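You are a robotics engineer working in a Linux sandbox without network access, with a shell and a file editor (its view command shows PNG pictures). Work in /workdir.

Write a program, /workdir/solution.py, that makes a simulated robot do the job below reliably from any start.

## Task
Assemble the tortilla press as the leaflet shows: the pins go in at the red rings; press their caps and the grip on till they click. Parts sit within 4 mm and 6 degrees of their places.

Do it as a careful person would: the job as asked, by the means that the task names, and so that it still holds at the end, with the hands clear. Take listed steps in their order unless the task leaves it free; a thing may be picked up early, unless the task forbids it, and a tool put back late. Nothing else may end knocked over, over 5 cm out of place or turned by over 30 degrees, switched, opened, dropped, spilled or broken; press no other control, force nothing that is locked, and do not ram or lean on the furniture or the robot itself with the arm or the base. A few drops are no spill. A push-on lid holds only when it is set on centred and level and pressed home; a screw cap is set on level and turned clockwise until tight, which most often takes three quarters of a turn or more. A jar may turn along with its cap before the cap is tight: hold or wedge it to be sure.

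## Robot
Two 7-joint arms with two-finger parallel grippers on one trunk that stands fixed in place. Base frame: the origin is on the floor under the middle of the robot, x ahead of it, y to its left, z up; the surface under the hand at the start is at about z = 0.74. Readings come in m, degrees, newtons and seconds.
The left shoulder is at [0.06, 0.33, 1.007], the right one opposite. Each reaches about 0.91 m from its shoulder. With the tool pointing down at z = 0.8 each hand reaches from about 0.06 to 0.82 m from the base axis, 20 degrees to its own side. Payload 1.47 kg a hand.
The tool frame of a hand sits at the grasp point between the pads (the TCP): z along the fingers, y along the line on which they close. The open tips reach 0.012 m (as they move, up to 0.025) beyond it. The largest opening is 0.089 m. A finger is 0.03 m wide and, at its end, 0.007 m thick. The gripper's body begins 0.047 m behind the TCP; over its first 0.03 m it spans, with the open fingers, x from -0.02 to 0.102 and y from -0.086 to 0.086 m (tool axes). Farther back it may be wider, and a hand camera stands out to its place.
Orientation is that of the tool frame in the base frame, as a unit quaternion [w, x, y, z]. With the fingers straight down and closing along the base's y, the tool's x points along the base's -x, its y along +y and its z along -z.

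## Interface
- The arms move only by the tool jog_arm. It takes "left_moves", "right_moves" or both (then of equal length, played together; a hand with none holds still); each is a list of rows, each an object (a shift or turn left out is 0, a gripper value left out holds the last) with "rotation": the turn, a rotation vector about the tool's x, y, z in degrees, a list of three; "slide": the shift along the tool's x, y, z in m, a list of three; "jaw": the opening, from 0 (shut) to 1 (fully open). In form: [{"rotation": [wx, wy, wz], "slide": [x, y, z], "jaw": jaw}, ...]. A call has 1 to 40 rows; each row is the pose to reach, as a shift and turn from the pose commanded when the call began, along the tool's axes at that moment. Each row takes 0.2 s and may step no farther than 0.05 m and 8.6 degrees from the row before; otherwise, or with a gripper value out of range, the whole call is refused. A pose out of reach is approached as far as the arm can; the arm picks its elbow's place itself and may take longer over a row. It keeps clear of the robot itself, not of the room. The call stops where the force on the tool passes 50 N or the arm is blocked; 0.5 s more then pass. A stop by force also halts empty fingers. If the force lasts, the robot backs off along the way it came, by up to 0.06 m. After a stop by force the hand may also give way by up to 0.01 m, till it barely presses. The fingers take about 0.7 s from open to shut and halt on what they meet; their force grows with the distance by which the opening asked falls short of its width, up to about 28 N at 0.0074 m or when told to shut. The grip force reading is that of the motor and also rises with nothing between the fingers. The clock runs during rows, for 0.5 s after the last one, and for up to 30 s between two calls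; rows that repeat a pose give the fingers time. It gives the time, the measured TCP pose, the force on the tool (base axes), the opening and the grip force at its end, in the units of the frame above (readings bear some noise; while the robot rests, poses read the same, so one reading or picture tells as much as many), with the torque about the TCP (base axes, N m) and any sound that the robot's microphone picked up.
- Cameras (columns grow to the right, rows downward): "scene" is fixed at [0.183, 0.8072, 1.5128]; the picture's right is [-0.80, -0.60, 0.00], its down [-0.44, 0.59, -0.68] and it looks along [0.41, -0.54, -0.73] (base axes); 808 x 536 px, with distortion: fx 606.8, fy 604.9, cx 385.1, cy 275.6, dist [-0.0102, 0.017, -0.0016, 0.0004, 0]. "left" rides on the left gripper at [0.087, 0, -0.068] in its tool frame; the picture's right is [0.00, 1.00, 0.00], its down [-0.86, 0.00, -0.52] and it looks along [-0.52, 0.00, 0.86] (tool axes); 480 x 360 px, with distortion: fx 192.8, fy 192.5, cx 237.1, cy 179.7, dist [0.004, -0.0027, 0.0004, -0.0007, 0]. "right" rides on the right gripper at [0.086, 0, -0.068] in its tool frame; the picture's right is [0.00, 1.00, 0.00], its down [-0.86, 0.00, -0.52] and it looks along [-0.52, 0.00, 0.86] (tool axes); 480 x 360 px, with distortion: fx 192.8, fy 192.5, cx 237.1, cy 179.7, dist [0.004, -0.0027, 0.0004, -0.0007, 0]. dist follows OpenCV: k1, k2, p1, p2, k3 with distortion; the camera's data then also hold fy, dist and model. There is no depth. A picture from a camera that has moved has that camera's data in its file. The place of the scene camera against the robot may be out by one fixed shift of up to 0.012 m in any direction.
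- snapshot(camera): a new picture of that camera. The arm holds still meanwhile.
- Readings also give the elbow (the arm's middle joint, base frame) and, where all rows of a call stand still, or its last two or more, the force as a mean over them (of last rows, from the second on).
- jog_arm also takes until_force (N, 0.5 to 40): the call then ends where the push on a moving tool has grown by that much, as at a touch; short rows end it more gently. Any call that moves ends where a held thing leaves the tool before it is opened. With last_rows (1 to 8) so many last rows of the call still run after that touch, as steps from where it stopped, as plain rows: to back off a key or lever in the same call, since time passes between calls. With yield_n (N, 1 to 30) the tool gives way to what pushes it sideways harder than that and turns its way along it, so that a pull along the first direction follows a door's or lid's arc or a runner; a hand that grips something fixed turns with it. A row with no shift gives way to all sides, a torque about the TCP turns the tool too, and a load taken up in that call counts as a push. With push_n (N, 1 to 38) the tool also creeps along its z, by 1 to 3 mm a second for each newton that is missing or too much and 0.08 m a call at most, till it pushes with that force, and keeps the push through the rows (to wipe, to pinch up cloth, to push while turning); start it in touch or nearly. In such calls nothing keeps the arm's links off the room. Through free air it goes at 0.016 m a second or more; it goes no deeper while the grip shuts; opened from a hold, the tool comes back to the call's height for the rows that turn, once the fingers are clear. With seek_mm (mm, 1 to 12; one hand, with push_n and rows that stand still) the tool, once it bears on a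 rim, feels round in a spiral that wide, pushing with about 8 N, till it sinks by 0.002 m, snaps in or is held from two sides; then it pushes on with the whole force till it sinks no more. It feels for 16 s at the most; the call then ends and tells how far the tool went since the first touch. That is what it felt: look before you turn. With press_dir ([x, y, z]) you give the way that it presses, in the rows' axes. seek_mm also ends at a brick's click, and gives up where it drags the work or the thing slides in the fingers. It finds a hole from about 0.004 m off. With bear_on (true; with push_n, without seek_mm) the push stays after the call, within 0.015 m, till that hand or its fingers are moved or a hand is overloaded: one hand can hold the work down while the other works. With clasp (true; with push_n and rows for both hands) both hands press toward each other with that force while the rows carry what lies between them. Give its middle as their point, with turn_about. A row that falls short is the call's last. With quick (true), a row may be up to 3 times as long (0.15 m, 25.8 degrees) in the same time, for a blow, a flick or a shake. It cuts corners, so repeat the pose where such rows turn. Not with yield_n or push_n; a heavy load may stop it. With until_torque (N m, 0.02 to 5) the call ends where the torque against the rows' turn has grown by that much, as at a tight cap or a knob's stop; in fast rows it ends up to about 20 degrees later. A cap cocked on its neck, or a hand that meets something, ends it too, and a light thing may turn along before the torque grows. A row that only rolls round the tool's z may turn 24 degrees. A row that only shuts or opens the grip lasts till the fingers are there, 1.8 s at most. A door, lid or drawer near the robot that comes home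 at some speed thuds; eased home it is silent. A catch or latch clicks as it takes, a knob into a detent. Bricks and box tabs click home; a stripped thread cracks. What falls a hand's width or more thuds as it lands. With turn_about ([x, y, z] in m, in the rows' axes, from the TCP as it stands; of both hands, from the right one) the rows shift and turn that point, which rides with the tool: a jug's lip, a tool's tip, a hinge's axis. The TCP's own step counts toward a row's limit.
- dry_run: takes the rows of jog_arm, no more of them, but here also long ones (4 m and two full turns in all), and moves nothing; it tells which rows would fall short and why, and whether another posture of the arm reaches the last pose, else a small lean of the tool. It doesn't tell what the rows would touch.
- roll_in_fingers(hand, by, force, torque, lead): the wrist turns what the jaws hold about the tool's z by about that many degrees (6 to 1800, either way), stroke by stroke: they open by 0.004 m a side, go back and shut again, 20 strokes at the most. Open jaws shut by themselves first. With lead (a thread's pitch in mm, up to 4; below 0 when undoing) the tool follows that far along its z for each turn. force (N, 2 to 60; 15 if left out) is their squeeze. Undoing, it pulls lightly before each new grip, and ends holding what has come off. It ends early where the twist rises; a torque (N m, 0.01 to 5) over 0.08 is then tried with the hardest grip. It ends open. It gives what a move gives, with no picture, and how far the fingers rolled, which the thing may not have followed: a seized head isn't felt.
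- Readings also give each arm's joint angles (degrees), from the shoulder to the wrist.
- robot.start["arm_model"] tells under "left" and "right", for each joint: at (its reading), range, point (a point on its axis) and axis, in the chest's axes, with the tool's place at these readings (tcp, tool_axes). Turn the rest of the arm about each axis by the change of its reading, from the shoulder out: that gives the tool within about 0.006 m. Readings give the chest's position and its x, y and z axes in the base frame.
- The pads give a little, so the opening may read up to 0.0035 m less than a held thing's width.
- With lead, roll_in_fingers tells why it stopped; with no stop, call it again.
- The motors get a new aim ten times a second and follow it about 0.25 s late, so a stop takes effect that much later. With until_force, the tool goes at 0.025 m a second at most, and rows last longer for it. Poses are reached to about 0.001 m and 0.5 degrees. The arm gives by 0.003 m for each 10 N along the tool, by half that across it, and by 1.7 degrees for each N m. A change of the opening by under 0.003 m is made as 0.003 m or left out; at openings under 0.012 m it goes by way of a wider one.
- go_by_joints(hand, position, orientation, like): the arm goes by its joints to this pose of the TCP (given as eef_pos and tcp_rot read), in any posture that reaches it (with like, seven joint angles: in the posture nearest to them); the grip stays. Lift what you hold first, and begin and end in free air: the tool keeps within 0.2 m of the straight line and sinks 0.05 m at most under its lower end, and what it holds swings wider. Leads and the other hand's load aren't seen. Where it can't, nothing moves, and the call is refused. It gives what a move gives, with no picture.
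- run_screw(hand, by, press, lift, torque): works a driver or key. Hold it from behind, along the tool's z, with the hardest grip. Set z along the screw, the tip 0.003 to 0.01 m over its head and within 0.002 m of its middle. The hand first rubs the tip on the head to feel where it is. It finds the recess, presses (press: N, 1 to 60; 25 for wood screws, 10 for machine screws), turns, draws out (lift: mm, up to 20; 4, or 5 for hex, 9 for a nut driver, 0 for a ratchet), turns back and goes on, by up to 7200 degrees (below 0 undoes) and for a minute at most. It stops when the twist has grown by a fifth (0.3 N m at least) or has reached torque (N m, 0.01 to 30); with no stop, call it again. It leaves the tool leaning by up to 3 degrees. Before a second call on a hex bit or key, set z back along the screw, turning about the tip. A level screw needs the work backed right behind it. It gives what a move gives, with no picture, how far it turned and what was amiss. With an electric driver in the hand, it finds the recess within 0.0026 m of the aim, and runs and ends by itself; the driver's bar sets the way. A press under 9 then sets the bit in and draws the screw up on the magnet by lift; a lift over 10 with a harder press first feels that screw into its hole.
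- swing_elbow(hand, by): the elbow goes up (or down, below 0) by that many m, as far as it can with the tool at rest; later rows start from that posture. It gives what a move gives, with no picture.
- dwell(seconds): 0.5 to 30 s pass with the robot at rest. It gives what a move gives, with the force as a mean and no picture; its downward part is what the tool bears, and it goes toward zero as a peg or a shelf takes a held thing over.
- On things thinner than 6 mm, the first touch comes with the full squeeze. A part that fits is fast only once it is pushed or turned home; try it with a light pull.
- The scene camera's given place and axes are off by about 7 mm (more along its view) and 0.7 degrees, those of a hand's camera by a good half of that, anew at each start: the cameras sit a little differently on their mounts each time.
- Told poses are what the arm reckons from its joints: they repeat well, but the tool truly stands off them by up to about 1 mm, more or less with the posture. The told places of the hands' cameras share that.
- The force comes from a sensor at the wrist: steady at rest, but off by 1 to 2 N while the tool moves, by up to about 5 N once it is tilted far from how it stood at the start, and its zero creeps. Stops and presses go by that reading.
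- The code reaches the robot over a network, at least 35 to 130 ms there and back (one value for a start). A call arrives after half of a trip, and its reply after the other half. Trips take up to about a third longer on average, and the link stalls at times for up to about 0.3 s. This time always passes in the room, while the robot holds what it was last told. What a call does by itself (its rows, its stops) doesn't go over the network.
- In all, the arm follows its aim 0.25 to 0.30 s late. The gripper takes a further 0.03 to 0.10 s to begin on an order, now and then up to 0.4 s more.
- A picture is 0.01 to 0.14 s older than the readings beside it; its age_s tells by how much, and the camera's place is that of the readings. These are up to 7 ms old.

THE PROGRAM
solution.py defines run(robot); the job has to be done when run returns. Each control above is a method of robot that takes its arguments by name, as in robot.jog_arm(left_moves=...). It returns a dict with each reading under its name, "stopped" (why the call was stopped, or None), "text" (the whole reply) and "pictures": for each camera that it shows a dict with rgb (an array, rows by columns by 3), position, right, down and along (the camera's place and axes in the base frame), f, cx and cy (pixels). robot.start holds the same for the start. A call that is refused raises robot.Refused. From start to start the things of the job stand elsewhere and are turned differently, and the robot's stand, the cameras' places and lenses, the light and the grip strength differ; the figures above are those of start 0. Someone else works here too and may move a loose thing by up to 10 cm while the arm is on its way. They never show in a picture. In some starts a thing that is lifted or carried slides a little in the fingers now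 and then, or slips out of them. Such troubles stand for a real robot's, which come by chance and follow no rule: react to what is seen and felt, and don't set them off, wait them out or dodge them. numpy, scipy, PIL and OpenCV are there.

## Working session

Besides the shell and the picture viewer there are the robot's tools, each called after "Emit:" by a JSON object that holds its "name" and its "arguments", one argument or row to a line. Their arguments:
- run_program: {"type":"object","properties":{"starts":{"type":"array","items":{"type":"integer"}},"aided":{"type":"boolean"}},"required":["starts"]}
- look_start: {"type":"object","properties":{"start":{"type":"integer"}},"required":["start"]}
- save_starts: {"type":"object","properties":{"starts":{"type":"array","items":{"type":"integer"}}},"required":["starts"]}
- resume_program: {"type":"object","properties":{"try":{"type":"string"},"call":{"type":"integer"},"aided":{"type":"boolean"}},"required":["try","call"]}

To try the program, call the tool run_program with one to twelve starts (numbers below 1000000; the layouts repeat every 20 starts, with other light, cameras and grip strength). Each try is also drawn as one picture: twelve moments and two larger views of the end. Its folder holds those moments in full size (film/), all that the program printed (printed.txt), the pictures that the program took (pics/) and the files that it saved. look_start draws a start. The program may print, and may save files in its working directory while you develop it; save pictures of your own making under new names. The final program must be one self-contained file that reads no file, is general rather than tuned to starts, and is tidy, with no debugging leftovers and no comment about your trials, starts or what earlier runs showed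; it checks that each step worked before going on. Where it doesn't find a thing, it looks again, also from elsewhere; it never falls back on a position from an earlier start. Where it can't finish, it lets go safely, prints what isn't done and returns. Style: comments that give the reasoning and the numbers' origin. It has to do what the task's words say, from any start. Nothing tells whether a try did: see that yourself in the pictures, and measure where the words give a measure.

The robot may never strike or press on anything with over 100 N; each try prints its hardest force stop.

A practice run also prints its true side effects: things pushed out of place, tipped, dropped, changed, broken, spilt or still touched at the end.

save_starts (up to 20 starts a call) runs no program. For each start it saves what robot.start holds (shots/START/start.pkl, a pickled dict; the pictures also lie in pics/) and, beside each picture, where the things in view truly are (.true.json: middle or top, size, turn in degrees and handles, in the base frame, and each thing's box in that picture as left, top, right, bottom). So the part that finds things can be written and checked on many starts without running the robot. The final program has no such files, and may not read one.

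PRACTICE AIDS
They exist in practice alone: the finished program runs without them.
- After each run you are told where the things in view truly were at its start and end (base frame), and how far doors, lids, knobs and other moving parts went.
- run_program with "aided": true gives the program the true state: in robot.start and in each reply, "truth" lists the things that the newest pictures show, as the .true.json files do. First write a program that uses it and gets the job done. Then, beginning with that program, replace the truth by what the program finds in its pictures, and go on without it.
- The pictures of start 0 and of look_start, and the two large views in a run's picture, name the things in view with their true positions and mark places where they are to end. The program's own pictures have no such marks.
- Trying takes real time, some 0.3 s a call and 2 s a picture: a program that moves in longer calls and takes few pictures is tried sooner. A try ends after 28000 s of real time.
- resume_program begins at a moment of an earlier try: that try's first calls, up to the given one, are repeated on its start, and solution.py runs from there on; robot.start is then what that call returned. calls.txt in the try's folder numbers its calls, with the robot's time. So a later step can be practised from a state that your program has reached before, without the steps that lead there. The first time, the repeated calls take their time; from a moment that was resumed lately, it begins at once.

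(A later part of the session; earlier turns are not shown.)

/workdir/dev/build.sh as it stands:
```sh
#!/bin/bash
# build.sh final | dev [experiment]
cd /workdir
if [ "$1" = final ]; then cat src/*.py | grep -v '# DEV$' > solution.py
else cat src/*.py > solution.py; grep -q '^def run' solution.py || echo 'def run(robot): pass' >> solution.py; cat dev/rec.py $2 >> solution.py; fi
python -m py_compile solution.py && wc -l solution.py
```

```bash
cd /workdir && cat src/h_job.py
```

```text
# --------------------------------------------------------------------------------------------- job

ATTEMPTS = 8  # for each step
SLIDE = 6.0  # enough for a pin's cone to centre itself, and too little to slide the base and lid
HARDEST_PUSH = 36.0  # push fits take up to 30 N
# Where a part is blocked although it looks lined up, it is tried this far to each side.
NUDGES = np.array([(0, 0), (1.5, 0), (-1.5, 0), (0, 1.5), (0, -1.5)]) * MM


def leaflet_steps(world):
    """The seats of the parts, in the order in which the leaflet has them filled."""
    base, lever = world.base, world.lever
    lever_home = frame(0, (LEVER_BORE[0] - LEVER_HOLE[0]) * MM, (LEVER_BORE[1] - LEVER_HOLE[1]) * MM)
    grip_home = frame(0, (LEVER_HALF + GRIP_HALF) * MM, LEVER_HOLE[1] * MM, yaw=-90)

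    def hinge(name, pin, cap, bore):
        # The pin's head ends against the post with the red ring; the cap goes on its far end.
        home = frame((POST_OUTER + HEAD_HALF) * MM, bore[0] * MM, bore[1] * MM, yaw=180)
        cap_home = home @ frame((PIN_END - CAP_DEPTH + CAP_HALF) * MM, yaw=180)
        faces = (cap, cap_home @ frame(cap.shape.low[0]), 9), (pin, home @ frame(-HEAD_HALF * MM), 10.5)
        ring, post = (Part("landmark", kind) for kind in landmark_kinds(bore))
        # The tip meets the first post 99 mm short of home, the part between the posts at 75 mm
        # and the second post at 38 mm; it halts just past each. The cap meets the tip at 13 mm.
        return [Seat(f"{name} pin", pin, base, home, (122, 88, 64, 28, 0), 34, ring, faces[1:]),
                Seat(f"{name} pin's cap", cap, base, cap_home, (24, 0), 6, post, faces)]

    faces = ((world.grip, lever_home @ grip_home @ frame(-GRIP_HALF * MM), 8.5),
             (lever, lever_home @ frame(0, -LEVER_HALF * MM, LEVER_HOLE[1] * MM, yaw=90), 13))
    # The lid and the lever first halt just over the tall posts. The grip meets its peg at 29 mm.
    return [Seat("lid", world.lid, base, frame(z=LID_SEAT * MM), (92, 48, -1)),
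            *hinge("lid's", world.pins[0], world.caps[0], LID_BORE),
            Seat("lever", lever, base, lever_home, (46, 6, -1)),
            *hinge("lever's", world.pins[1], world.caps[1], LEVER_BORE),
            Seat("grip", world.grip, lever, grip_home, (42, 0), 8, lever, faces)]


class Assembly(Handler):
    """Works through the leaflet's steps, and checks each one."""

    def __init__(self, robot):
        super().__init__(robot)
        self.seats = leaflet_steps(self.world)
        self.base_lost = False

    def seat_of(self, part):
        return next(seat for seat in self.seats if seat.part is part)

    def measure_base(self, view):
        """Measure the base as this arm sees it: a little tilt takes up the error of the arm's told pose."""
        world, base = self.world, self.world.base
        level = frame(*base.pose[:2, 3], BENCH, heading(base.pose[:, 0]))
        firm = spread(level, view.tool, (1.2,) * 3, (0.3,) * 3)
        fit, pose = world.refit(base, level, [view], firm, on_level(level))
        if fit > FAIR:
            world.put(base, pose)
        elif not world.search(base, [view]):
            self.base_lost = True
            raise Setback("the base is not where it was")

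    def measure_seated(self, seat, view, unsure=False):
        """Measure a part that was left in its seat. Returns whether it is to be seen there."""
        guess = seat.target(max(0, seat.misfit()[0]) * seat.axial)
        if seat.axial:
            firm, loose = (spread(guess, guess, (along, 1, 1), (20, 0.7, 0.7)) for along in (2.5, 14))
        else:
            firm = spread(guess, guess, (2, 2, 0.5), (0.3, 0.2, 1))
            loose = spread(guess, guess, (6, 6, 6), (4, 4, 4))
        fit, pose = self.world.refit(seat.part, guess, [view], firm, loose if unsure else firm)
        if fit > FAIR:
            self.world.put(seat.part, pose)
        return fit > FAIR

    def station_base(self, seat):
        """Slide the base by one of its posts, if the arms could not do the remaining steps where it is."""
        base = self.world.base
        plan = self.planner.better_station([s for s in self.seats[self.seats.index(seat):] if s.snaps])
        if plan:
            hand, grasp, width, end = plan
            self.pick(base, hand, grasp, width)
            self.feel(hand, [end @ base.grasp], 20)
            self.let_go(hand, width)
            self.measure_base(self.inspect(base))

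    def watch(self, seat):
        """Put the free hand where it sees the press, and the lid or lever from the side; returns its view."""
        part, base = seat.part, self.world.base
        points = [carry(thing.pose, thing.shape.corners) for thing in (base, seat.anchor if seat.axial else part)]
        rays = [base.pose[:3, :3] @ (x, y, -1.3) for x in (-1, 1) for y in (-0.7, 0, 0.7)] + [-UP] * seat.axial
        return self.observe(np.vstack(points) + 3 * MM * UP, 0.28, rays, [seat.target() @ part.grasp])

    def sight(self, seat, view):
        """Measure the press in the watching hand's view, and the held part too if it is a big one."""
        self.measure_base(view)
        if seat.anchor is not self.world.base:
            self.measure_seated(self.seat_of(seat.anchor), view)
        if not seat.axial:
            self.check_hold(seat.part, view)
        _, off, angle = seat.misfit()
        if off > 0.015 or angle > 20:
            raise Setback(f"the {seat.name} is far off its line")

    def line_up(self, seat):
        """Look along a held part at its seat. Returns by how much this arm sees the seat elsewhere.

        With both in one picture, the errors of the arms' told poses drop out.
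        """
        part, landmark, expected = seat.part, seat.landmark, seat.anchor.pose
        view = self.look(part.hand)
        self.check_hold(part, view)
        errors = spread(expected, seat.target(), (0.7, 2.5, 1.5), (0.2,) * 3)
        others = self.world.things(seat.anchor)
        pose = fit_pose(landmark, expected, errors, [view], others)
        point = carry(seat.target(seat.stops[0]), part.shape.high * (1, 0, 0))
        seen = agreement(landmark, pose, [view], others) > FAIR
        return seen * (carry(pose @ inv(expected), point) - point)

    def advance(self, seat, offset, stop, force):
        """Bring a held part onto its line, `offset` aside, and along it to a stop. Returns how far it got."""
        part = seat.part
        poses = [shifted(seat.target(short), offset) @ part.grasp for short in (seat.misfit()[0], stop)]
        self.feel(part.hand, poses, force, pace=0.003)
        return seat.misfit()[0]

    def draw_back(self, seat, short):
        """Draw a held part straight back, until it is that far short of home."""
        hand = seat.part.hand
        self.feel(hand, [shifted(self.arms.tool[hand], (seat.misfit()[0] - short) * seat.way)], 20)

    def nudges(self, seat):
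        return iter(NUDGES @ (seat.target()[:3, 1:3] if seat.axial else seat.target()[:3, :2]).T)

    def guide(self, seat):
        """Move a held part home from stop to stop; where it is blocked, back off and try a little aside."""
        hand, nudges = seat.part.hand, self.nudges(seat)
        nudge, offset = next(nudges), np.zeros(3)
        for _ in range(15):
            short = seat.misfit()[0]
            if seat.axial and short > seat.stops[0] - 5 * MM:
                offset = self.line_up(seat)
            stop = next((stop for stop in seat.stops if stop < short - 6 * MM), seat.stops[-1])
            short = self.advance(seat, offset + nudge, stop, SLIDE if seat.axial else TOUCH)
            # A pin that is through both posts binds only because the hand holds it so stiffly.
            if short < seat.nearly and stop == seat.stops[-1]:
                return
            # The look also tells whether the part has only pushed the base ahead of it.
            self.sight(seat, self.look(OTHER[hand]))
            short = seat.misfit()[0]
            if short > max(stop + 3 * MM, seat.nearly):
                nudge = next(nudges, None)
                if nudge is None:
                    break
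                outside = seat.axial and short > seat.stops[1] + 5 * MM
                self.draw_back(seat, seat.stops[0] if outside else short + 5 * MM)
        raise Setback(f"the {seat.name} does not go in")

    def prop(self, seat, hand, tool, way):
        """Bring a hand's shut fingertips along `way` up to a face. Returns the force reading in free air."""
        self.travel(hand, shifted(tool, -seat.lead_in * way), 0, [shifted(tool, 0.005 * way)])
        zero = self.arms.force[hand]
        self.feel(hand, [tool], TOUCH if seat.snaps else SLIDE, pace=0.004)
        self.busy.add(hand)
        return zero

    def squeeze(self, seat, hand, homes, zeros):
        """Press a push fit between the hands, `hand` in front. Returns False if it is blocked at its mouth.

        `homes` are the hands' poses once it is home, and `zeros` their force readings in free air.
        Each arm yields like a spring of about 1.1 N/mm, so both lean in, the one that pushes less
        first: that way the press stays where it is.
        """
        arms, ways = self.arms, {hand: seat.way, OTHER[hand]: -seat.way}
        aims = {side: arms.tool[side][:3, 3] for side in SIDE}
        arms.clicked = blocked = False
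        try:
            for _ in range(30):
                push = {side: (zeros[side] - arms.force[side]) @ ways[side] for side in SIDE}
                short = sum((homes[side] - arms.tool[side])[:3, 3] @ ways[side] for side in SIDE)
                # The part meets its peg 11 to 13 mm past the first stop; 6 mm farther it is surely on.
                blocked = min(push.values()) > 8 and short > seat.stops[0] - 18 * MM
                # Hands that close in too far have missed, or the part slides in the fingers.
                if arms.clicked or blocked or max(push.values()) > HARDEST_PUSH or short < -8 * MM:
                    break
                shifts = {side: 3 * MM * (push[side] < push[OTHER[side]] + 3.5) * ways[side] for side in SIDE}
                aims = {side: aims[side] + shifts[side] for side in SIDE}
                arms.shift_both(shifts)
                self.track()
        finally:
            arms.shift_both({side: arms.tool[side][:3, 3] - aims[side] - MM * ways[side] for side in SIDE})
        seat.clicked = arms.clicked
        self.track()
        return not blocked

    def press(self, seat):
        """Push a held cap or the grip on, against the other hand, until it clicks."""
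        part, hand, other = seat.part, seat.part.hand, OTHER[seat.part.hand]
        offset, props = self.line_up(seat), self.planner.props(seat, seat.faces[1])
        costs = self.planner.prop_costs(other, props, seat.target() @ part.grasp)
        if not np.isfinite(costs.min()):
            self.arms.failed[hand].append(seat.target() @ part.grasp)
            raise Setback(f"the {other} hand cannot back the {seat.name}")
        tool = props[0][costs.argmin()]
        zeros = {other: self.prop(seat, other, tool, -seat.way), hand: self.arms.force[hand]}
        for nudge in self.nudges(seat):
            self.advance(seat, offset + nudge, 0, TOUCH)
            if self.squeeze(seat, hand, {hand: seat.target() @ part.grasp, other: tool}, zeros):
                return
            self.draw_back(seat, seat.stops[0])
            offset = self.line_up(seat)
        part.front_known = False  # it may be the wrong way round
        raise Setback(f"the {seat.name} does not go on")

    def finish(self, seat):
        """Push a part that is nearly home the rest of the way with shut fingertips, a push fit from both ends."""
        props = [self.planner.props(seat, face) for face in seat.faces]
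        costs = self.planner.tip_costs(*props)
        if not np.isfinite(costs.min()):
            self.world.mounted.remove(seat.part)
            raise Setback("the fingertips cannot get at it")
        side, *choices = np.unravel_index(costs.argmin(), costs.shape)
        hand = list(SIDE)[side]
        ways = {hand: seat.way, OTHER[hand]: -seat.way}
        homes = {side: poses[k] for side, (poses, _), k in zip(ways, props, choices)}
        zeros = {side: self.prop(seat, side, homes[side], ways[side]) for side in reversed(homes)}
        if seat.snaps:
            self.squeeze(seat, hand, homes, zeros)
        self.world.put(seat.part, seat.target((homes[hand] - self.arms.tool[hand])[:3, 3] @ seat.way))
        for side in homes:
            self.stand_off(side, ways[side])

    def stand_off(self, hand, way):
        self.feel(hand, [shifted(self.arms.tool[hand], -0.02 * way)], BUMP)
        self.busy.discard(hand)

    def mount(self, seat):
        part = seat.part
        end = self.fetch(part, self.planner.goal_for(seat))
        hand = part.hand
        short, off, _ = seat.misfit()
        if off > 0.005 or short > seat.stops[0]:
            hover = shifted(end, -seat.stops[0] * seat.way)
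            self.travel(hand, hover @ part.grasp, onward=[end @ part.grasp])
        self.busy = {hand}
        self.sight(seat, self.watch(seat))
        if seat.snaps:
            self.press(seat)
        else:
            self.guide(seat)
        self.world.mounted.append(part)
        self.let_go(hand, part.width)
        if seat.snaps:
            self.stand_off(OTHER[hand], -seat.way)
        self.busy = set()

    def examine(self, seat):
        """Look from up to three sides whether a part is home or nearly; if not, it counts as loose again."""
        part, seen = seat.part, False
        for ray in ((0, 0, -1), (0.6, 0.6, -1), (-0.6, -0.6, -1)):
            view = self.inspect(part, self.world.base.pose[:3, :3] @ ray)
            self.measure_base(view)
            for earlier in self.seats[:self.seats.index(seat)]:
                if not earlier.axial:
                    self.measure_seated(earlier, view)
            seen |= self.measure_seated(seat, view, unsure=not seat.clicked)
            short, off, angle = seat.misfit()
            if seat.clicked or (seen and short < seat.nearly and off < 0.003 and angle < 4):
                return
        self.world.mounted.remove(part)
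        part.pose = part.pose if seen else None
        raise Setback("it is not in its place")

    def recover(self, seat):
        """After a setback, draw both hands back from the press; a held part stays held."""
        self.busy = set()
        for hand in SIDE:
            tool = self.arms.tool[hand]
            if hand == seat.part.hand:
                short, off, _ = seat.misfit()
                if off < 0.015 and short < seat.stops[0]:
                    self.draw_back(seat, seat.stops[0])
            elif self.held(hand):
                self.let_go(hand, self.held(hand).width)
            elif self.clearance(hand, tool, self.arms.opening[hand]) < 0.008:
                self.feel(hand, [tool @ HOVER], 20)

    def attempt(self, seat, number):
        world = self.world
        if number:
            self.recover(seat)
        # A part that has not been found is an unknown obstacle; and what fails again may have a hidden cause.
        if number % 3 == 2 or (not number and any(part.pose is None for part in world.parts)):
            world.take_stock(self.sweep())
        if number == ATTEMPTS - 3:
            self.arms.failed = {hand: [] for hand in SIDE}
        if self.base_lost or world.base.pose is None:
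            self.locate(world.base)
            self.base_lost = False
        if seat.part not in world.mounted:
            if not seat.part.hand:
                self.station_base(seat)
            self.mount(seat)
        self.examine(seat)
        if not seat.done:
            self.finish(seat)
            self.examine(seat)
        if not seat.done:
            raise Setback("it is not quite home")

    def complete(self, seat):
        """Do one step, in several attempts if need be. Returns whether it is done."""
        self.arms.failed = {hand: [] for hand in SIDE}
        for number in range(ATTEMPTS):
            try:
                self.attempt(seat, number)
                return True
            except (Setback, self.robot.Refused) as setback:
                print(f"{seat.name}: {setback}")
        with contextlib.suppress(Setback, self.robot.Refused):
            self.recover(seat)
        return False

    def leave(self):
        """Put down what is still held, and take both hands clear."""
        self.busy = set()
        for hand in SIDE:
            part = self.held(hand)
            if part:
                with contextlib.suppress(Setback, self.robot.Refused):
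                    self.put_aside(part)
            if self.held(hand):
                with contextlib.suppress(Setback, self.robot.Refused):
                    self.feel(hand, [shifted(self.arms.tool[hand], -0.3 * UP)], TOUCH)
                    self.let_go(hand, part.width)
        for hand in (*SIDE, *SIDE):  # one arm may at first be in the other's way
            with contextlib.suppress(Setback, self.robot.Refused):
                self.park(hand)


def run(robot):
    job = Assembly(robot)
    left = list(job.seats)
    try:
        job.survey()
        while left and job.complete(left[0]):
            left.pop(0)
    except (Setback, robot.Refused) as setback:
        print(setback)
    job.leave()
    print("Not done: " + ", ".join(seat.name for seat in left) if left else "The press is assembled.")
```

```bash
cd /workdir && cat src/g_handler.py
```

```text
# ---------------------------------------------------------------------------------------- handling

# The force reading is off by up to 2 N in motion, and the base starts to slide at 4 to 7 N.
TOUCH, BUMP = 4.0, 10.0


class Handler:
    """Looks, moves and handles parts, and keeps the world up to date with all of it."""

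    def __init__(self, robot):
        self.robot, self.arms, self.world = robot, Arms(robot), World()
        self.planner = Planner(self.world, self.arms)
        self.cameras = {hand: Camera() for hand in SIDE}
        self.latest = {hand: self.view_of(hand, robot.start) for hand in SIDE}
        self.busy = set()  # hands that must stay where they are while the other one moves
        self.sweeps = 0

    def held(self, hand):
        return next((part for part in self.world.parts if part.hand == hand), None)

    def body(self, hand):
        return hand_shape(self.arms.opening[hand]), self.arms.tool[hand]

    def view_of(self, hand, reply):
        return View(reply["pictures"][hand], self.cameras[hand], self.arms.opening[hand], self.body(OTHER[hand]))

    def look(self, hand):
        view = self.latest[hand] = self.view_of(hand, self.robot.snapshot(camera=hand))
        self.arms.tool[hand] = view.tool
        self.track()
        return view

    def track(self):
        """Carry the held parts along with the hands, and notice when the jaws have closed on nothing."""
        for hand in SIDE:
            part = self.held(hand)
            if part:
                self.world.put(part, self.arms.tool[hand] @ inv(part.grasp))
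                if self.arms.opening[hand] < part.width - 6 * MM:
                    part.hand = None
                    if part is not self.world.base:
                        part.pose = None
                    raise Setback(f"the {part.name} slipped out of the fingers")

    def feel(self, hand, waypoints, force, opening=None, pace=0.02):
        """Move until the force has grown by so much. Returns whether the move was cut short."""
        stopped = self.arms.follow(hand, waypoints, opening, pace, until_force=force)
        self.track()
        return stopped is not None

    def creep(self, hand, waypoints, opening=None):
        """Move among the things, where nothing should be touched."""
        if self.feel(hand, waypoints, BUMP, opening):
            self.arms.failed[hand].append(waypoints[-1])
            raise Setback(f"the {hand} hand met something on its way")

    def clearance(self, hand, tool, opening):
        """The least gap that the hand and its load would have at a pose."""
        part = self.held(hand)
        obstacles = self.world.obstacles(part) + [self.body(OTHER[hand])]
        least = gap(hand_shape(opening), tool, obstacles)
        return min(least, gap(part.shape, tool @ inv(part.grasp), obstacles)) if part else least

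    def aloft(self, hand, tool):
        """A pose raised until the hand and its load are at the cruising height."""
        part, corners = self.held(hand), hand_shape(self.arms.opening[hand]).corners
        if part:
            corners = np.vstack([corners, carry(inv(part.grasp), part.shape.corners)])
        return shifted(tool, UP * max(0, CRUISE - carry(tool, corners)[:, 2].min()))

    def route(self, hand, goal, opening, onward):
        """A clear way at the cruising height to above the goal: direct, higher, or nearer the robot."""
        start, top = self.arms.tool[hand], self.aloft(hand, goal)
        least = min(0.015, *(self.clearance(hand, end, opening) - MM for end in (start, top)))
        back = unit((shoulder(hand) - (start + top)[:3, 3] / 2) * (1, 1, 0))
        for inward, upward in ((0, 0), (0.05, 0.02), (0.1, 0.05), (0.18, 0.08)):
            detour = inward * back + upward * UP
            path = [self.aloft(hand, pose) for pose in
                    self.arms.arc(hand, shifted(start, detour), shifted(top, detour))] + [top]
            if (all(self.clearance(hand, pose, opening) > least for pose in path)
                    and self.arms.reaches(hand, path + [goal, *onward])):
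                return path
        return None

    def travel(self, hand, goal, opening=None, onward=()):
        """Go up, across and down to a pose from which the `onward` ones are in reach."""
        if OTHER[hand] not in self.busy:
            try:
                self.park(OTHER[hand])
            except Setback:  # perhaps this arm is in the other's way
                self.park(hand)
                self.park(OTHER[hand])
        self.fly(hand, goal, opening, onward)

    def fly(self, hand, goal, opening=None, onward=()):
        distance, angle = apart(self.arms.tool[hand], goal)
        if distance > 0.03 or angle > 15:
            self.straight(hand, self.aloft(hand, self.arms.tool[hand]))
            widest = max(self.arms.opening[hand], opening or 0)
            path = self.route(hand, goal, widest, onward)
            if path is None:
                self.arms.raise_elbow(hand)
                path = self.route(hand, goal, widest, onward)
            if path is None:
                self.arms.failed[hand] += list(onward) or [goal]
                raise Setback(f"the {hand} arm finds no way to where it is needed")
            stopped = self.arms.follow(hand, path, opening)
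            self.track()
            if stopped:
                raise Setback(f"the {hand} arm was stopped on its way")
        self.straight(hand, goal, opening)

    def straight(self, hand, goal, opening=None):
        distance, angle = apart(self.arms.tool[hand], goal)
        if distance > 2 * MM or angle > 1 or (opening is not None and abs(opening - self.arms.opening[hand]) > 4 * MM):
            self.creep(hand, [goal], opening)

    def park(self, hand):
        """Take a hand out of the way, to its own side, with its last joint in mid-range."""
        spot = tool_at((0.4, 0.52 * SIDE[hand], 1.0), 130 * SIDE[hand])
        if apart(self.arms.tool[hand], spot)[0] > 0.02:
            self.fly(hand, spot)
            self.arms.reset_posture(hand)

    def observe(self, points, distance, rays, coming=()):
        """Picture some points with a free hand: if possible from that far and along one of the `rays`.

        The hand also keeps clear of the poses to which the other one is `coming`.
        """
        hands = [hand for hand in SIDE if hand not in self.busy and not self.held(hand)]
        leans = [(0, 0)] + [size * frame(yaw=way)[:2, 0] for size in (20, 40) for way in range(0, 360, 45)]
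        turns = np.array([tool_at((0, 0, 0), spin, lean) for spin in range(0, 360, 30) for lean in leans])
        # The points may come in mid-picture, or 20 degrees above or below it.
        aims = [carry(TOLD_MOUNT, distance * scale * unit(np.array([0, down, 1])))
                for scale in (1, 1.3, 1.7) for down in (-0.36, 0, 0.36)]
        tools = np.vstack([shifted(turns, points.mean(0) - turns[:, :3, :3] @ aim) for aim in aims])
        sights = points.mean(0) - (tools @ TOLD_MOUNT)[:, :3, 3]
        costs = 8 * (1 - (unit(sights) @ unit(np.array(rays)).T).max(1)) + 2 * (norm(sights, axis=1) / distance - 1)
        costs = np.tile(costs, (len(hands), 1))
        for table, hand in zip(costs, hands):
            table += self.planner.effort(hand, tools) + norm(tools[:, :3, 3] - self.arms.tool[hand][:3, 3], axis=1)
            table += np.abs(posture(hand, tools)[1] - self.arms.roll[hand]) / 400
            if OTHER[hand] not in hands:
                table += 3 * np.max([crowding(hand, tools, pose) for pose in (self.arms.tool[OTHER[hand]], *coming)], 0)

        def outlook(side, k):
            hand = hands[side]
            fixed = [] if OTHER[hand] in hands else [self.body(OTHER[hand])]
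            if gap(hand_shape(OPEN), tools[k], self.world.obstacles() + fixed) < 0.025:
                return np.inf, None
            shown = self.latest[hand].moved(tools[k], fixed).shows(points, self.world.things()).mean()
            return 3 * (1 - shown), (hand, tools[k])

        choice = cheapest(costs, outlook)[1]
        if choice is None:
            raise Setback("there is no place to look from")
        self.travel(*choice, OPEN)
        return self.look(choice[0])

    def inspect(self, part, ray=-UP):
        """A picture that a part fills well, of the sides that face upward."""
        points = part.shape.points[part.shape.rank < 120 / len(part.shape.rank)]
        size = norm(part.shape.high - part.shape.low)
        return self.observe(carry(part.pose, points) + 3 * MM * UP, 0.14 + 0.35 * size, [ray])

    def sweep(self):
        """Picture the bench from three sides with each free hand, from 0.28 m above it.

        Each time the hands stand elsewhere, a little higher and turned another way.
        """
        views, (aside, rise, turn) = [], np.multiply((0.06, 0.03, -35), (0, 1, -1, 0.5)[self.sweeps % 4])
        self.sweeps += 1
        for hand, stops in (("left", ((0.62, 0.38, 90), (0.60, 0.30, 180), (0.58, 0.25, 270))),
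                            ("right", ((0.62, -0.1, -90), (0.64, -0.1, -180), (0.58, -0.03, -270)))):
            for x, y, spin in stops if hand not in self.busy and not self.held(hand) else ():
                tools = [tool_at((x - back, y + aside * SIDE[hand], 0.95 + abs(rise)), spin + turn * SIDE[hand])
                         for back in (0, 0.05, 0.1, 0.15)]
                tool = next((t for t in tools if gap(hand_shape(OPEN), t, self.world.room) > 0.02), tools[-1])
                with contextlib.suppress(Setback):  # a view that cannot be had is left out
                    self.travel(hand, tool, OPEN)
                    views.append(self.look(hand))
        return views

    def survey(self):
        """Learn the cameras' offsets and colours, the room, and where the parts lie."""
        world, views = self.world, list(self.latest.values())
        for view in views:
            learn_wood([view])
        world.map_room(views)
        views += self.sweep()
        for camera in self.cameras.values():
            calibrate_on_fingers([view for view in views if view.camera is camera])
            learn_wood([view for view in views if view.camera is camera])
        world.map_room(views)
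        # Until the cameras are calibrated their views disagree, so each part is first fitted in one.
        calibrate_on_parts([part for part in world.parts[:4] if world.search(part, views, 1)], views)
        world.take_stock(views)
        calibrate_on_parts([part for part in world.parts[:6] if part.pose is not None], views)

    def locate(self, part):
        """Look for a part round its last place, from two sides, and then all over the bench."""
        views, ray = [], -UP
        if part.last_place is not None:
            around = rod([(10, 200)], 12, axis=2) + (*part.last_place, BENCH)
            for _ in range(2):
                with contextlib.suppress(Setback):
                    views.append(self.observe(around, 0.27, [ray]))
                    if self.world.recognise(part, views):
                        return
                    ray = unit(views[-1].eye - around.mean(0)) * (1, 1, 0) - UP
        if not self.world.recognise(part, views + self.sweep()):
            part.pose = None if part is not self.world.base else part.pose
            raise Setback(f"the {part.name} is not to be found")

    def find_front(self, part):
        """Look at a part until its peg shows or, from low down, its bore.

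        If neither does, the front is the end that speaks least against it. A cap is as wide as it is
        long, so its sides are looked at as well.
        """
        results = []
        for turn in (0, 180, 90, 270)[:4 if part in self.world.caps else 2]:
            guess = part.pose @ frame(yaw=turn)
            view = self.inspect(part, -UP if part is self.world.lever else -guess[:3, 0] - 0.7 * UP)
            fit, pose, signs = self.world.front_signs(part, guess, view)
            if not fit and not results:
                self.locate(part)
                raise Setback(f"the {part.name} is not where it was")
            results.append((signs + 0.2 * fit, pose))
            if signs > 0.12:
                break
        self.world.put(part, max(results, key=lambda result: result[0])[1])
        part.front_known = True

    def pick(self, part, hand, grasp, width):
        """Hover over a part, measure it afresh, and take it."""
        planned = part.pose
        self.travel(hand, planned @ grasp @ HOVER, width + SPARE, [planned @ grasp])
        if not self.world.recognise(part, [self.look(hand)]):
            self.arms.failed[hand].append(planned @ grasp)  # perhaps it is only hard to see from here
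            self.locate(part)
            raise Setback(f"the {part.name} was not where it had been")
        distance, angle = apart(planned, part.pose)
        if distance > 0.008 or angle > 12:
            raise Setback(f"the {part.name} has moved")
        part.front_known = True
        self.creep(hand, [part.pose @ grasp @ HOVER, part.pose @ grasp])
        self.arms.set_jaw(hand, 0)
        # The reading may be up to 3.5 mm under the width.
        if not -5 * MM < self.arms.opening[hand] - width < 2.5 * MM:
            self.let_go(hand, width)
            raise Setback(f"the fingers missed the {part.name}")
        # The pads centre and square the part; only what lies in their plane stays as it was.
        slip = untwist(inv(grasp) @ inv(part.pose) @ self.arms.tool[hand]) * (1, 0, 1, 0, 1, 0)
        part.hand, part.grasp, part.width, part.origin = hand, grasp @ twist(slip), width, part.pose
        self.track()

    def let_go(self, hand, width):
        part = self.held(hand)
        if part:
            part.hand = None
        self.arms.set_jaw(hand, max(width, self.arms.opening[hand]) + RELEASE)
        self.feel(hand, [self.arms.tool[hand] @ HOVER], BUMP)

    def check_hold(self, part, view):
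        """Measure how a part sits in the fingers: as it was taken, unless it has plainly slid."""
        tool = self.arms.tool[part.hand]
        told = 0.2 if view.camera is self.cameras[part.hand] else 1.5  # the two arms disagree a little
        droop = 7 if part in self.world.pins else 0.7  # only a pin is held far from its centre of mass
        firm, loose = (spread(part.pose, tool @ frame(z=0.015), (slide, told, slide), (told / 3, turn, told / 3))
                       for slide, turn in ((1.5, droop), (8, 12)))
        fit, pose = self.world.refit(part, part.pose, [view], firm, loose)
        if fit > FAIR:
            part.pose, part.grasp = pose, inv(pose) @ tool

    def lay_down(self, part, pose):
        hand = part.hand
        self.travel(hand, shifted(pose, 0.03 * UP) @ part.grasp, onward=[pose @ part.grasp])
        self.check_hold(part, self.look(hand))
        self.feel(hand, [shifted(pose, rise * UP) @ part.grasp for rise in (0.03, 0)], TOUCH)
        self.let_go(hand, part.width)
        self.world.put(part, pose)

    def put_aside(self, part):
        """Lay a held part on bare bench, or else back where it came from."""
        plan = self.planner.transfer(part, part.pose, Goal(self.planner.free_poses(part), 0.03 * UP))[1]
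        self.lay_down(part, plan[3] if plan else part.origin)

    def fetch(self, part, goal):
        """Get a part into a hand, held so that it can go on to the goal. Returns its pose there."""
        for _ in range(3):
            if part.hand:
                plan = self.planner.transfer(part, part.pose, goal)[1] if part.front_known else None
                if plan:
                    return plan[3]
                self.put_aside(part)
            if part.pose is None:
                self.locate(part)
            if not part.front_known:
                self.find_front(part)
            (hand, grasp, width, end), final = self.planner.first_leg(part, goal)
            self.pick(part, hand, grasp, width)
            if final:
                return end
            self.lay_down(part, end)
        raise Setback(f"the {part.name} cannot be taken the right way")
```

```bash
cd /workdir && dev/build.sh dev && cp -r src bak/src_c6_start && cat dev/rec.py && cat dev/lg.sh
```

```text
2139 solution.py

# ---- development recorder (not part of the final program)
import pickle as _pk, time as _tm, traceback as _tb, zlib as _zl, builtins as _bi
_F=None
def _log(*a): _F.write(' '.join(map(str,a))+'\n'); _F.flush()
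def print(*a): _bi.print(f'#{len(_R.log)}',*a); _log('PRINT',*a)
def _d(T):
    sp,l=spin_and_lean(T); return f'{(T[:3,3]*1000).round(1).tolist()} {sp:.0f}/{norm(l):.0f}'
class _Rec:
    def __init__(s,robot): s.r=robot; s.start=robot.start; s.Refused=robot.Refused; s.log=[]; s.fits=[]; s.n=0
    def __getattr__(s,name):
        def call(**k):
            try: r=getattr(s.r,name)(**k)
            except s.Refused as e: s.log.append((name,k,'REFUSED '+str(e))); print('   REFUSED',name,e); raise
            s.log.append((name,k,r)); n=len(s.log)
            if name=='dry_run':
                if 'every row is in reach' not in r['text']: _log('  #',n,'dry',r['text'][-300:].replace('\n',' '))
            elif name=='snapshot': _log('  #',n,'snap',k['camera'])
            else:
                extra=[l for l in r['text'].split('\n') if l and not l.startswith(('time_s','left_','right_','chest','left joints','right joints'))]
                hs=[h for h in SIDE if h+'_moves' in k or k.get('hand')==h]; o=''
                for h in hs:
                    w,x,y,z=r[h+'_tcp_rot']; T=pose_of(r[h+'_eef_pos'],Rotation.from_quat([x,y,z,w]))
                    o+=f" {h[0].upper()} {_d(T)} w{r[h+'_width']*1000:.1f} F{r.get(h+'_mean force',r[h+'_force'])}"+(f" el{np.round(r[h+'_elbow'],2).tolist()}" if 'until_force' not in k and len(hs)==1 else '')
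                _log('  #',n,f"t{r.get('time_s'):.0f}",name.replace('jog_arm','jog'),k.get('until_force',''),o,' | '.join(extra)[:230])
            return r
        return call
def _hook(cls,name,after=None,before=None):
    f=getattr(cls,name)
    def g(self,*a,**k):
        if before: before(self,*a,**k)
        r=f(self,*a,**k)
        if after: after(self,r,*a,**k)
        return r
    setattr(cls,name,g)
def _view(self,r,*a,**k): r.n=len(_R.log)
_hook(Handler,'view_of',_view)
def _fit(self,r,part,guesses,views,*a,**k):
    if r[1] is None: return
    _R.fits.append((len(_R.log),[v.n for v in views],[v.camera.offset for v in views],part.name,r[0],r[1],guesses[0]))
    if len(views)<5:
        d=untwist(inv(guesses[0])@r[1]); _log(f'      fit {part.name} {r[0]:.2f}',(d[:3]*1000).round(1).tolist(),np.degrees(d[3:]).round(1).tolist())
_hook(World,'best_fit',_fit)
def _save(self,seat):
    w=self.world
    st=dict(call=len(_R.log),step=self.seats.index(seat),parts=[(p.pose,p.front_known) for p in w.parts+[w.rest]],mounted=[w.parts.index(p) for p in w.mounted],
            cams={h:(c.offset,c.wood) for h,c in self.cameras.items()},room=[(sh.solids,T) for sh,T in w.room],inland=(w.inland*1000).clip(0,255).astype(np.uint8),bare=(w.bare*1000).clip(0,255).astype(np.uint8))
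    _pk.dump(st,open(f"state{st['step']}.pkl",'wb'))
def _state(self,tag):
    _log(tag,' '.join(f"{p.name}{(p.pose[:3,3]*1000).round().astype(int).tolist()}/{heading(p.pose[:,0]):.0f}" if p.pose is not None else p.name+'?' for p in self.world.parts))
_hook(Handler,'survey',lambda self,r:_state(self,'SURVEY'))
_hook(Assembly,'complete',lambda self,r,seat:_log('DONE' if r else 'FAILED',seat.name,np.round(np.multiply(seat.misfit(),(1000,1000,1)),1) if seat.part.pose is not None else None),lambda self,seat:(_log('STEP',seat.name),_save(self,seat)))
_hook(Planner,'first_leg',lambda self,r,part,goal:_log(' PLAN',part.name,r[0][0],_d(part.pose@r[0][1]),'->',_d(r[0][3]@r[0][1]),'final' if r[1] else 'stage'))
_hook(Assembly,'sight',lambda self,r,seat,v:_log('    sight',np.round(np.multiply(seat.misfit(),(1000,1000,1)),1).tolist()))
_hook(Assembly,'line_up',lambda self,r,seat:_log('    line_up',np.round(r*1000,1).tolist()))
_hook(Assembly,'advance',lambda self,r,*a:_log('    short',round(r*1000,1)))
for _n in ('guide','press','finish','examine'): _hook(Assembly,_n,None,lambda self,seat,*a,_n=_n:_log(' '+_n.upper(),np.round(np.multiply(seat.misfit(),(1000,1000,1)),1).tolist()))
for _n in ('locate','find_front','pick','lay_down'): _hook(Handler,_n,None,lambda self,part,*a,_n=_n:_log(' '+_n.upper(),part.name))
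_hook(World,'front_signs',lambda self,r,*a:_log('      signs',round(r[0],2),round(r[2],2)))
_hook(World,'take_stock',None,lambda self,v:_log(' STOCK'))
_run=run
def run(robot):
    global _R,_F
    _F=open('log.txt','w'); _R=_Rec(robot); t=_tm.time()
    try: (_experiment if '_experiment' in globals() else _run)(_R)
    except Exception: print(_tb.format_exc())
    finally:
        print('calls',len(_R.log),'real',round(_tm.time()-t),'cpu',round(_tm.process_time()))
        open('rec.pkl','wb').write(_zl.compress(_pk.dumps((dict(robot.start),_R.log)),1))
        _pk.dump(_R.fits,open('fits.pkl','wb'))
#!/bin/bash
# lg.sh dir from_pattern [lines] [width]
sed -n "/$2/,\$p" runs/$1/log.txt | grep -v "go_by" | sed 's/stopped in row \([0-9]*\) ([a-z]* hand): the force on the tool changed by as much as was asked.*/TOUCH \1/; s/ el\[.*\] *$//; s/, /,/g; s/   */ /g' | head -${3:-80} | cut -c1-${4:-150}
```

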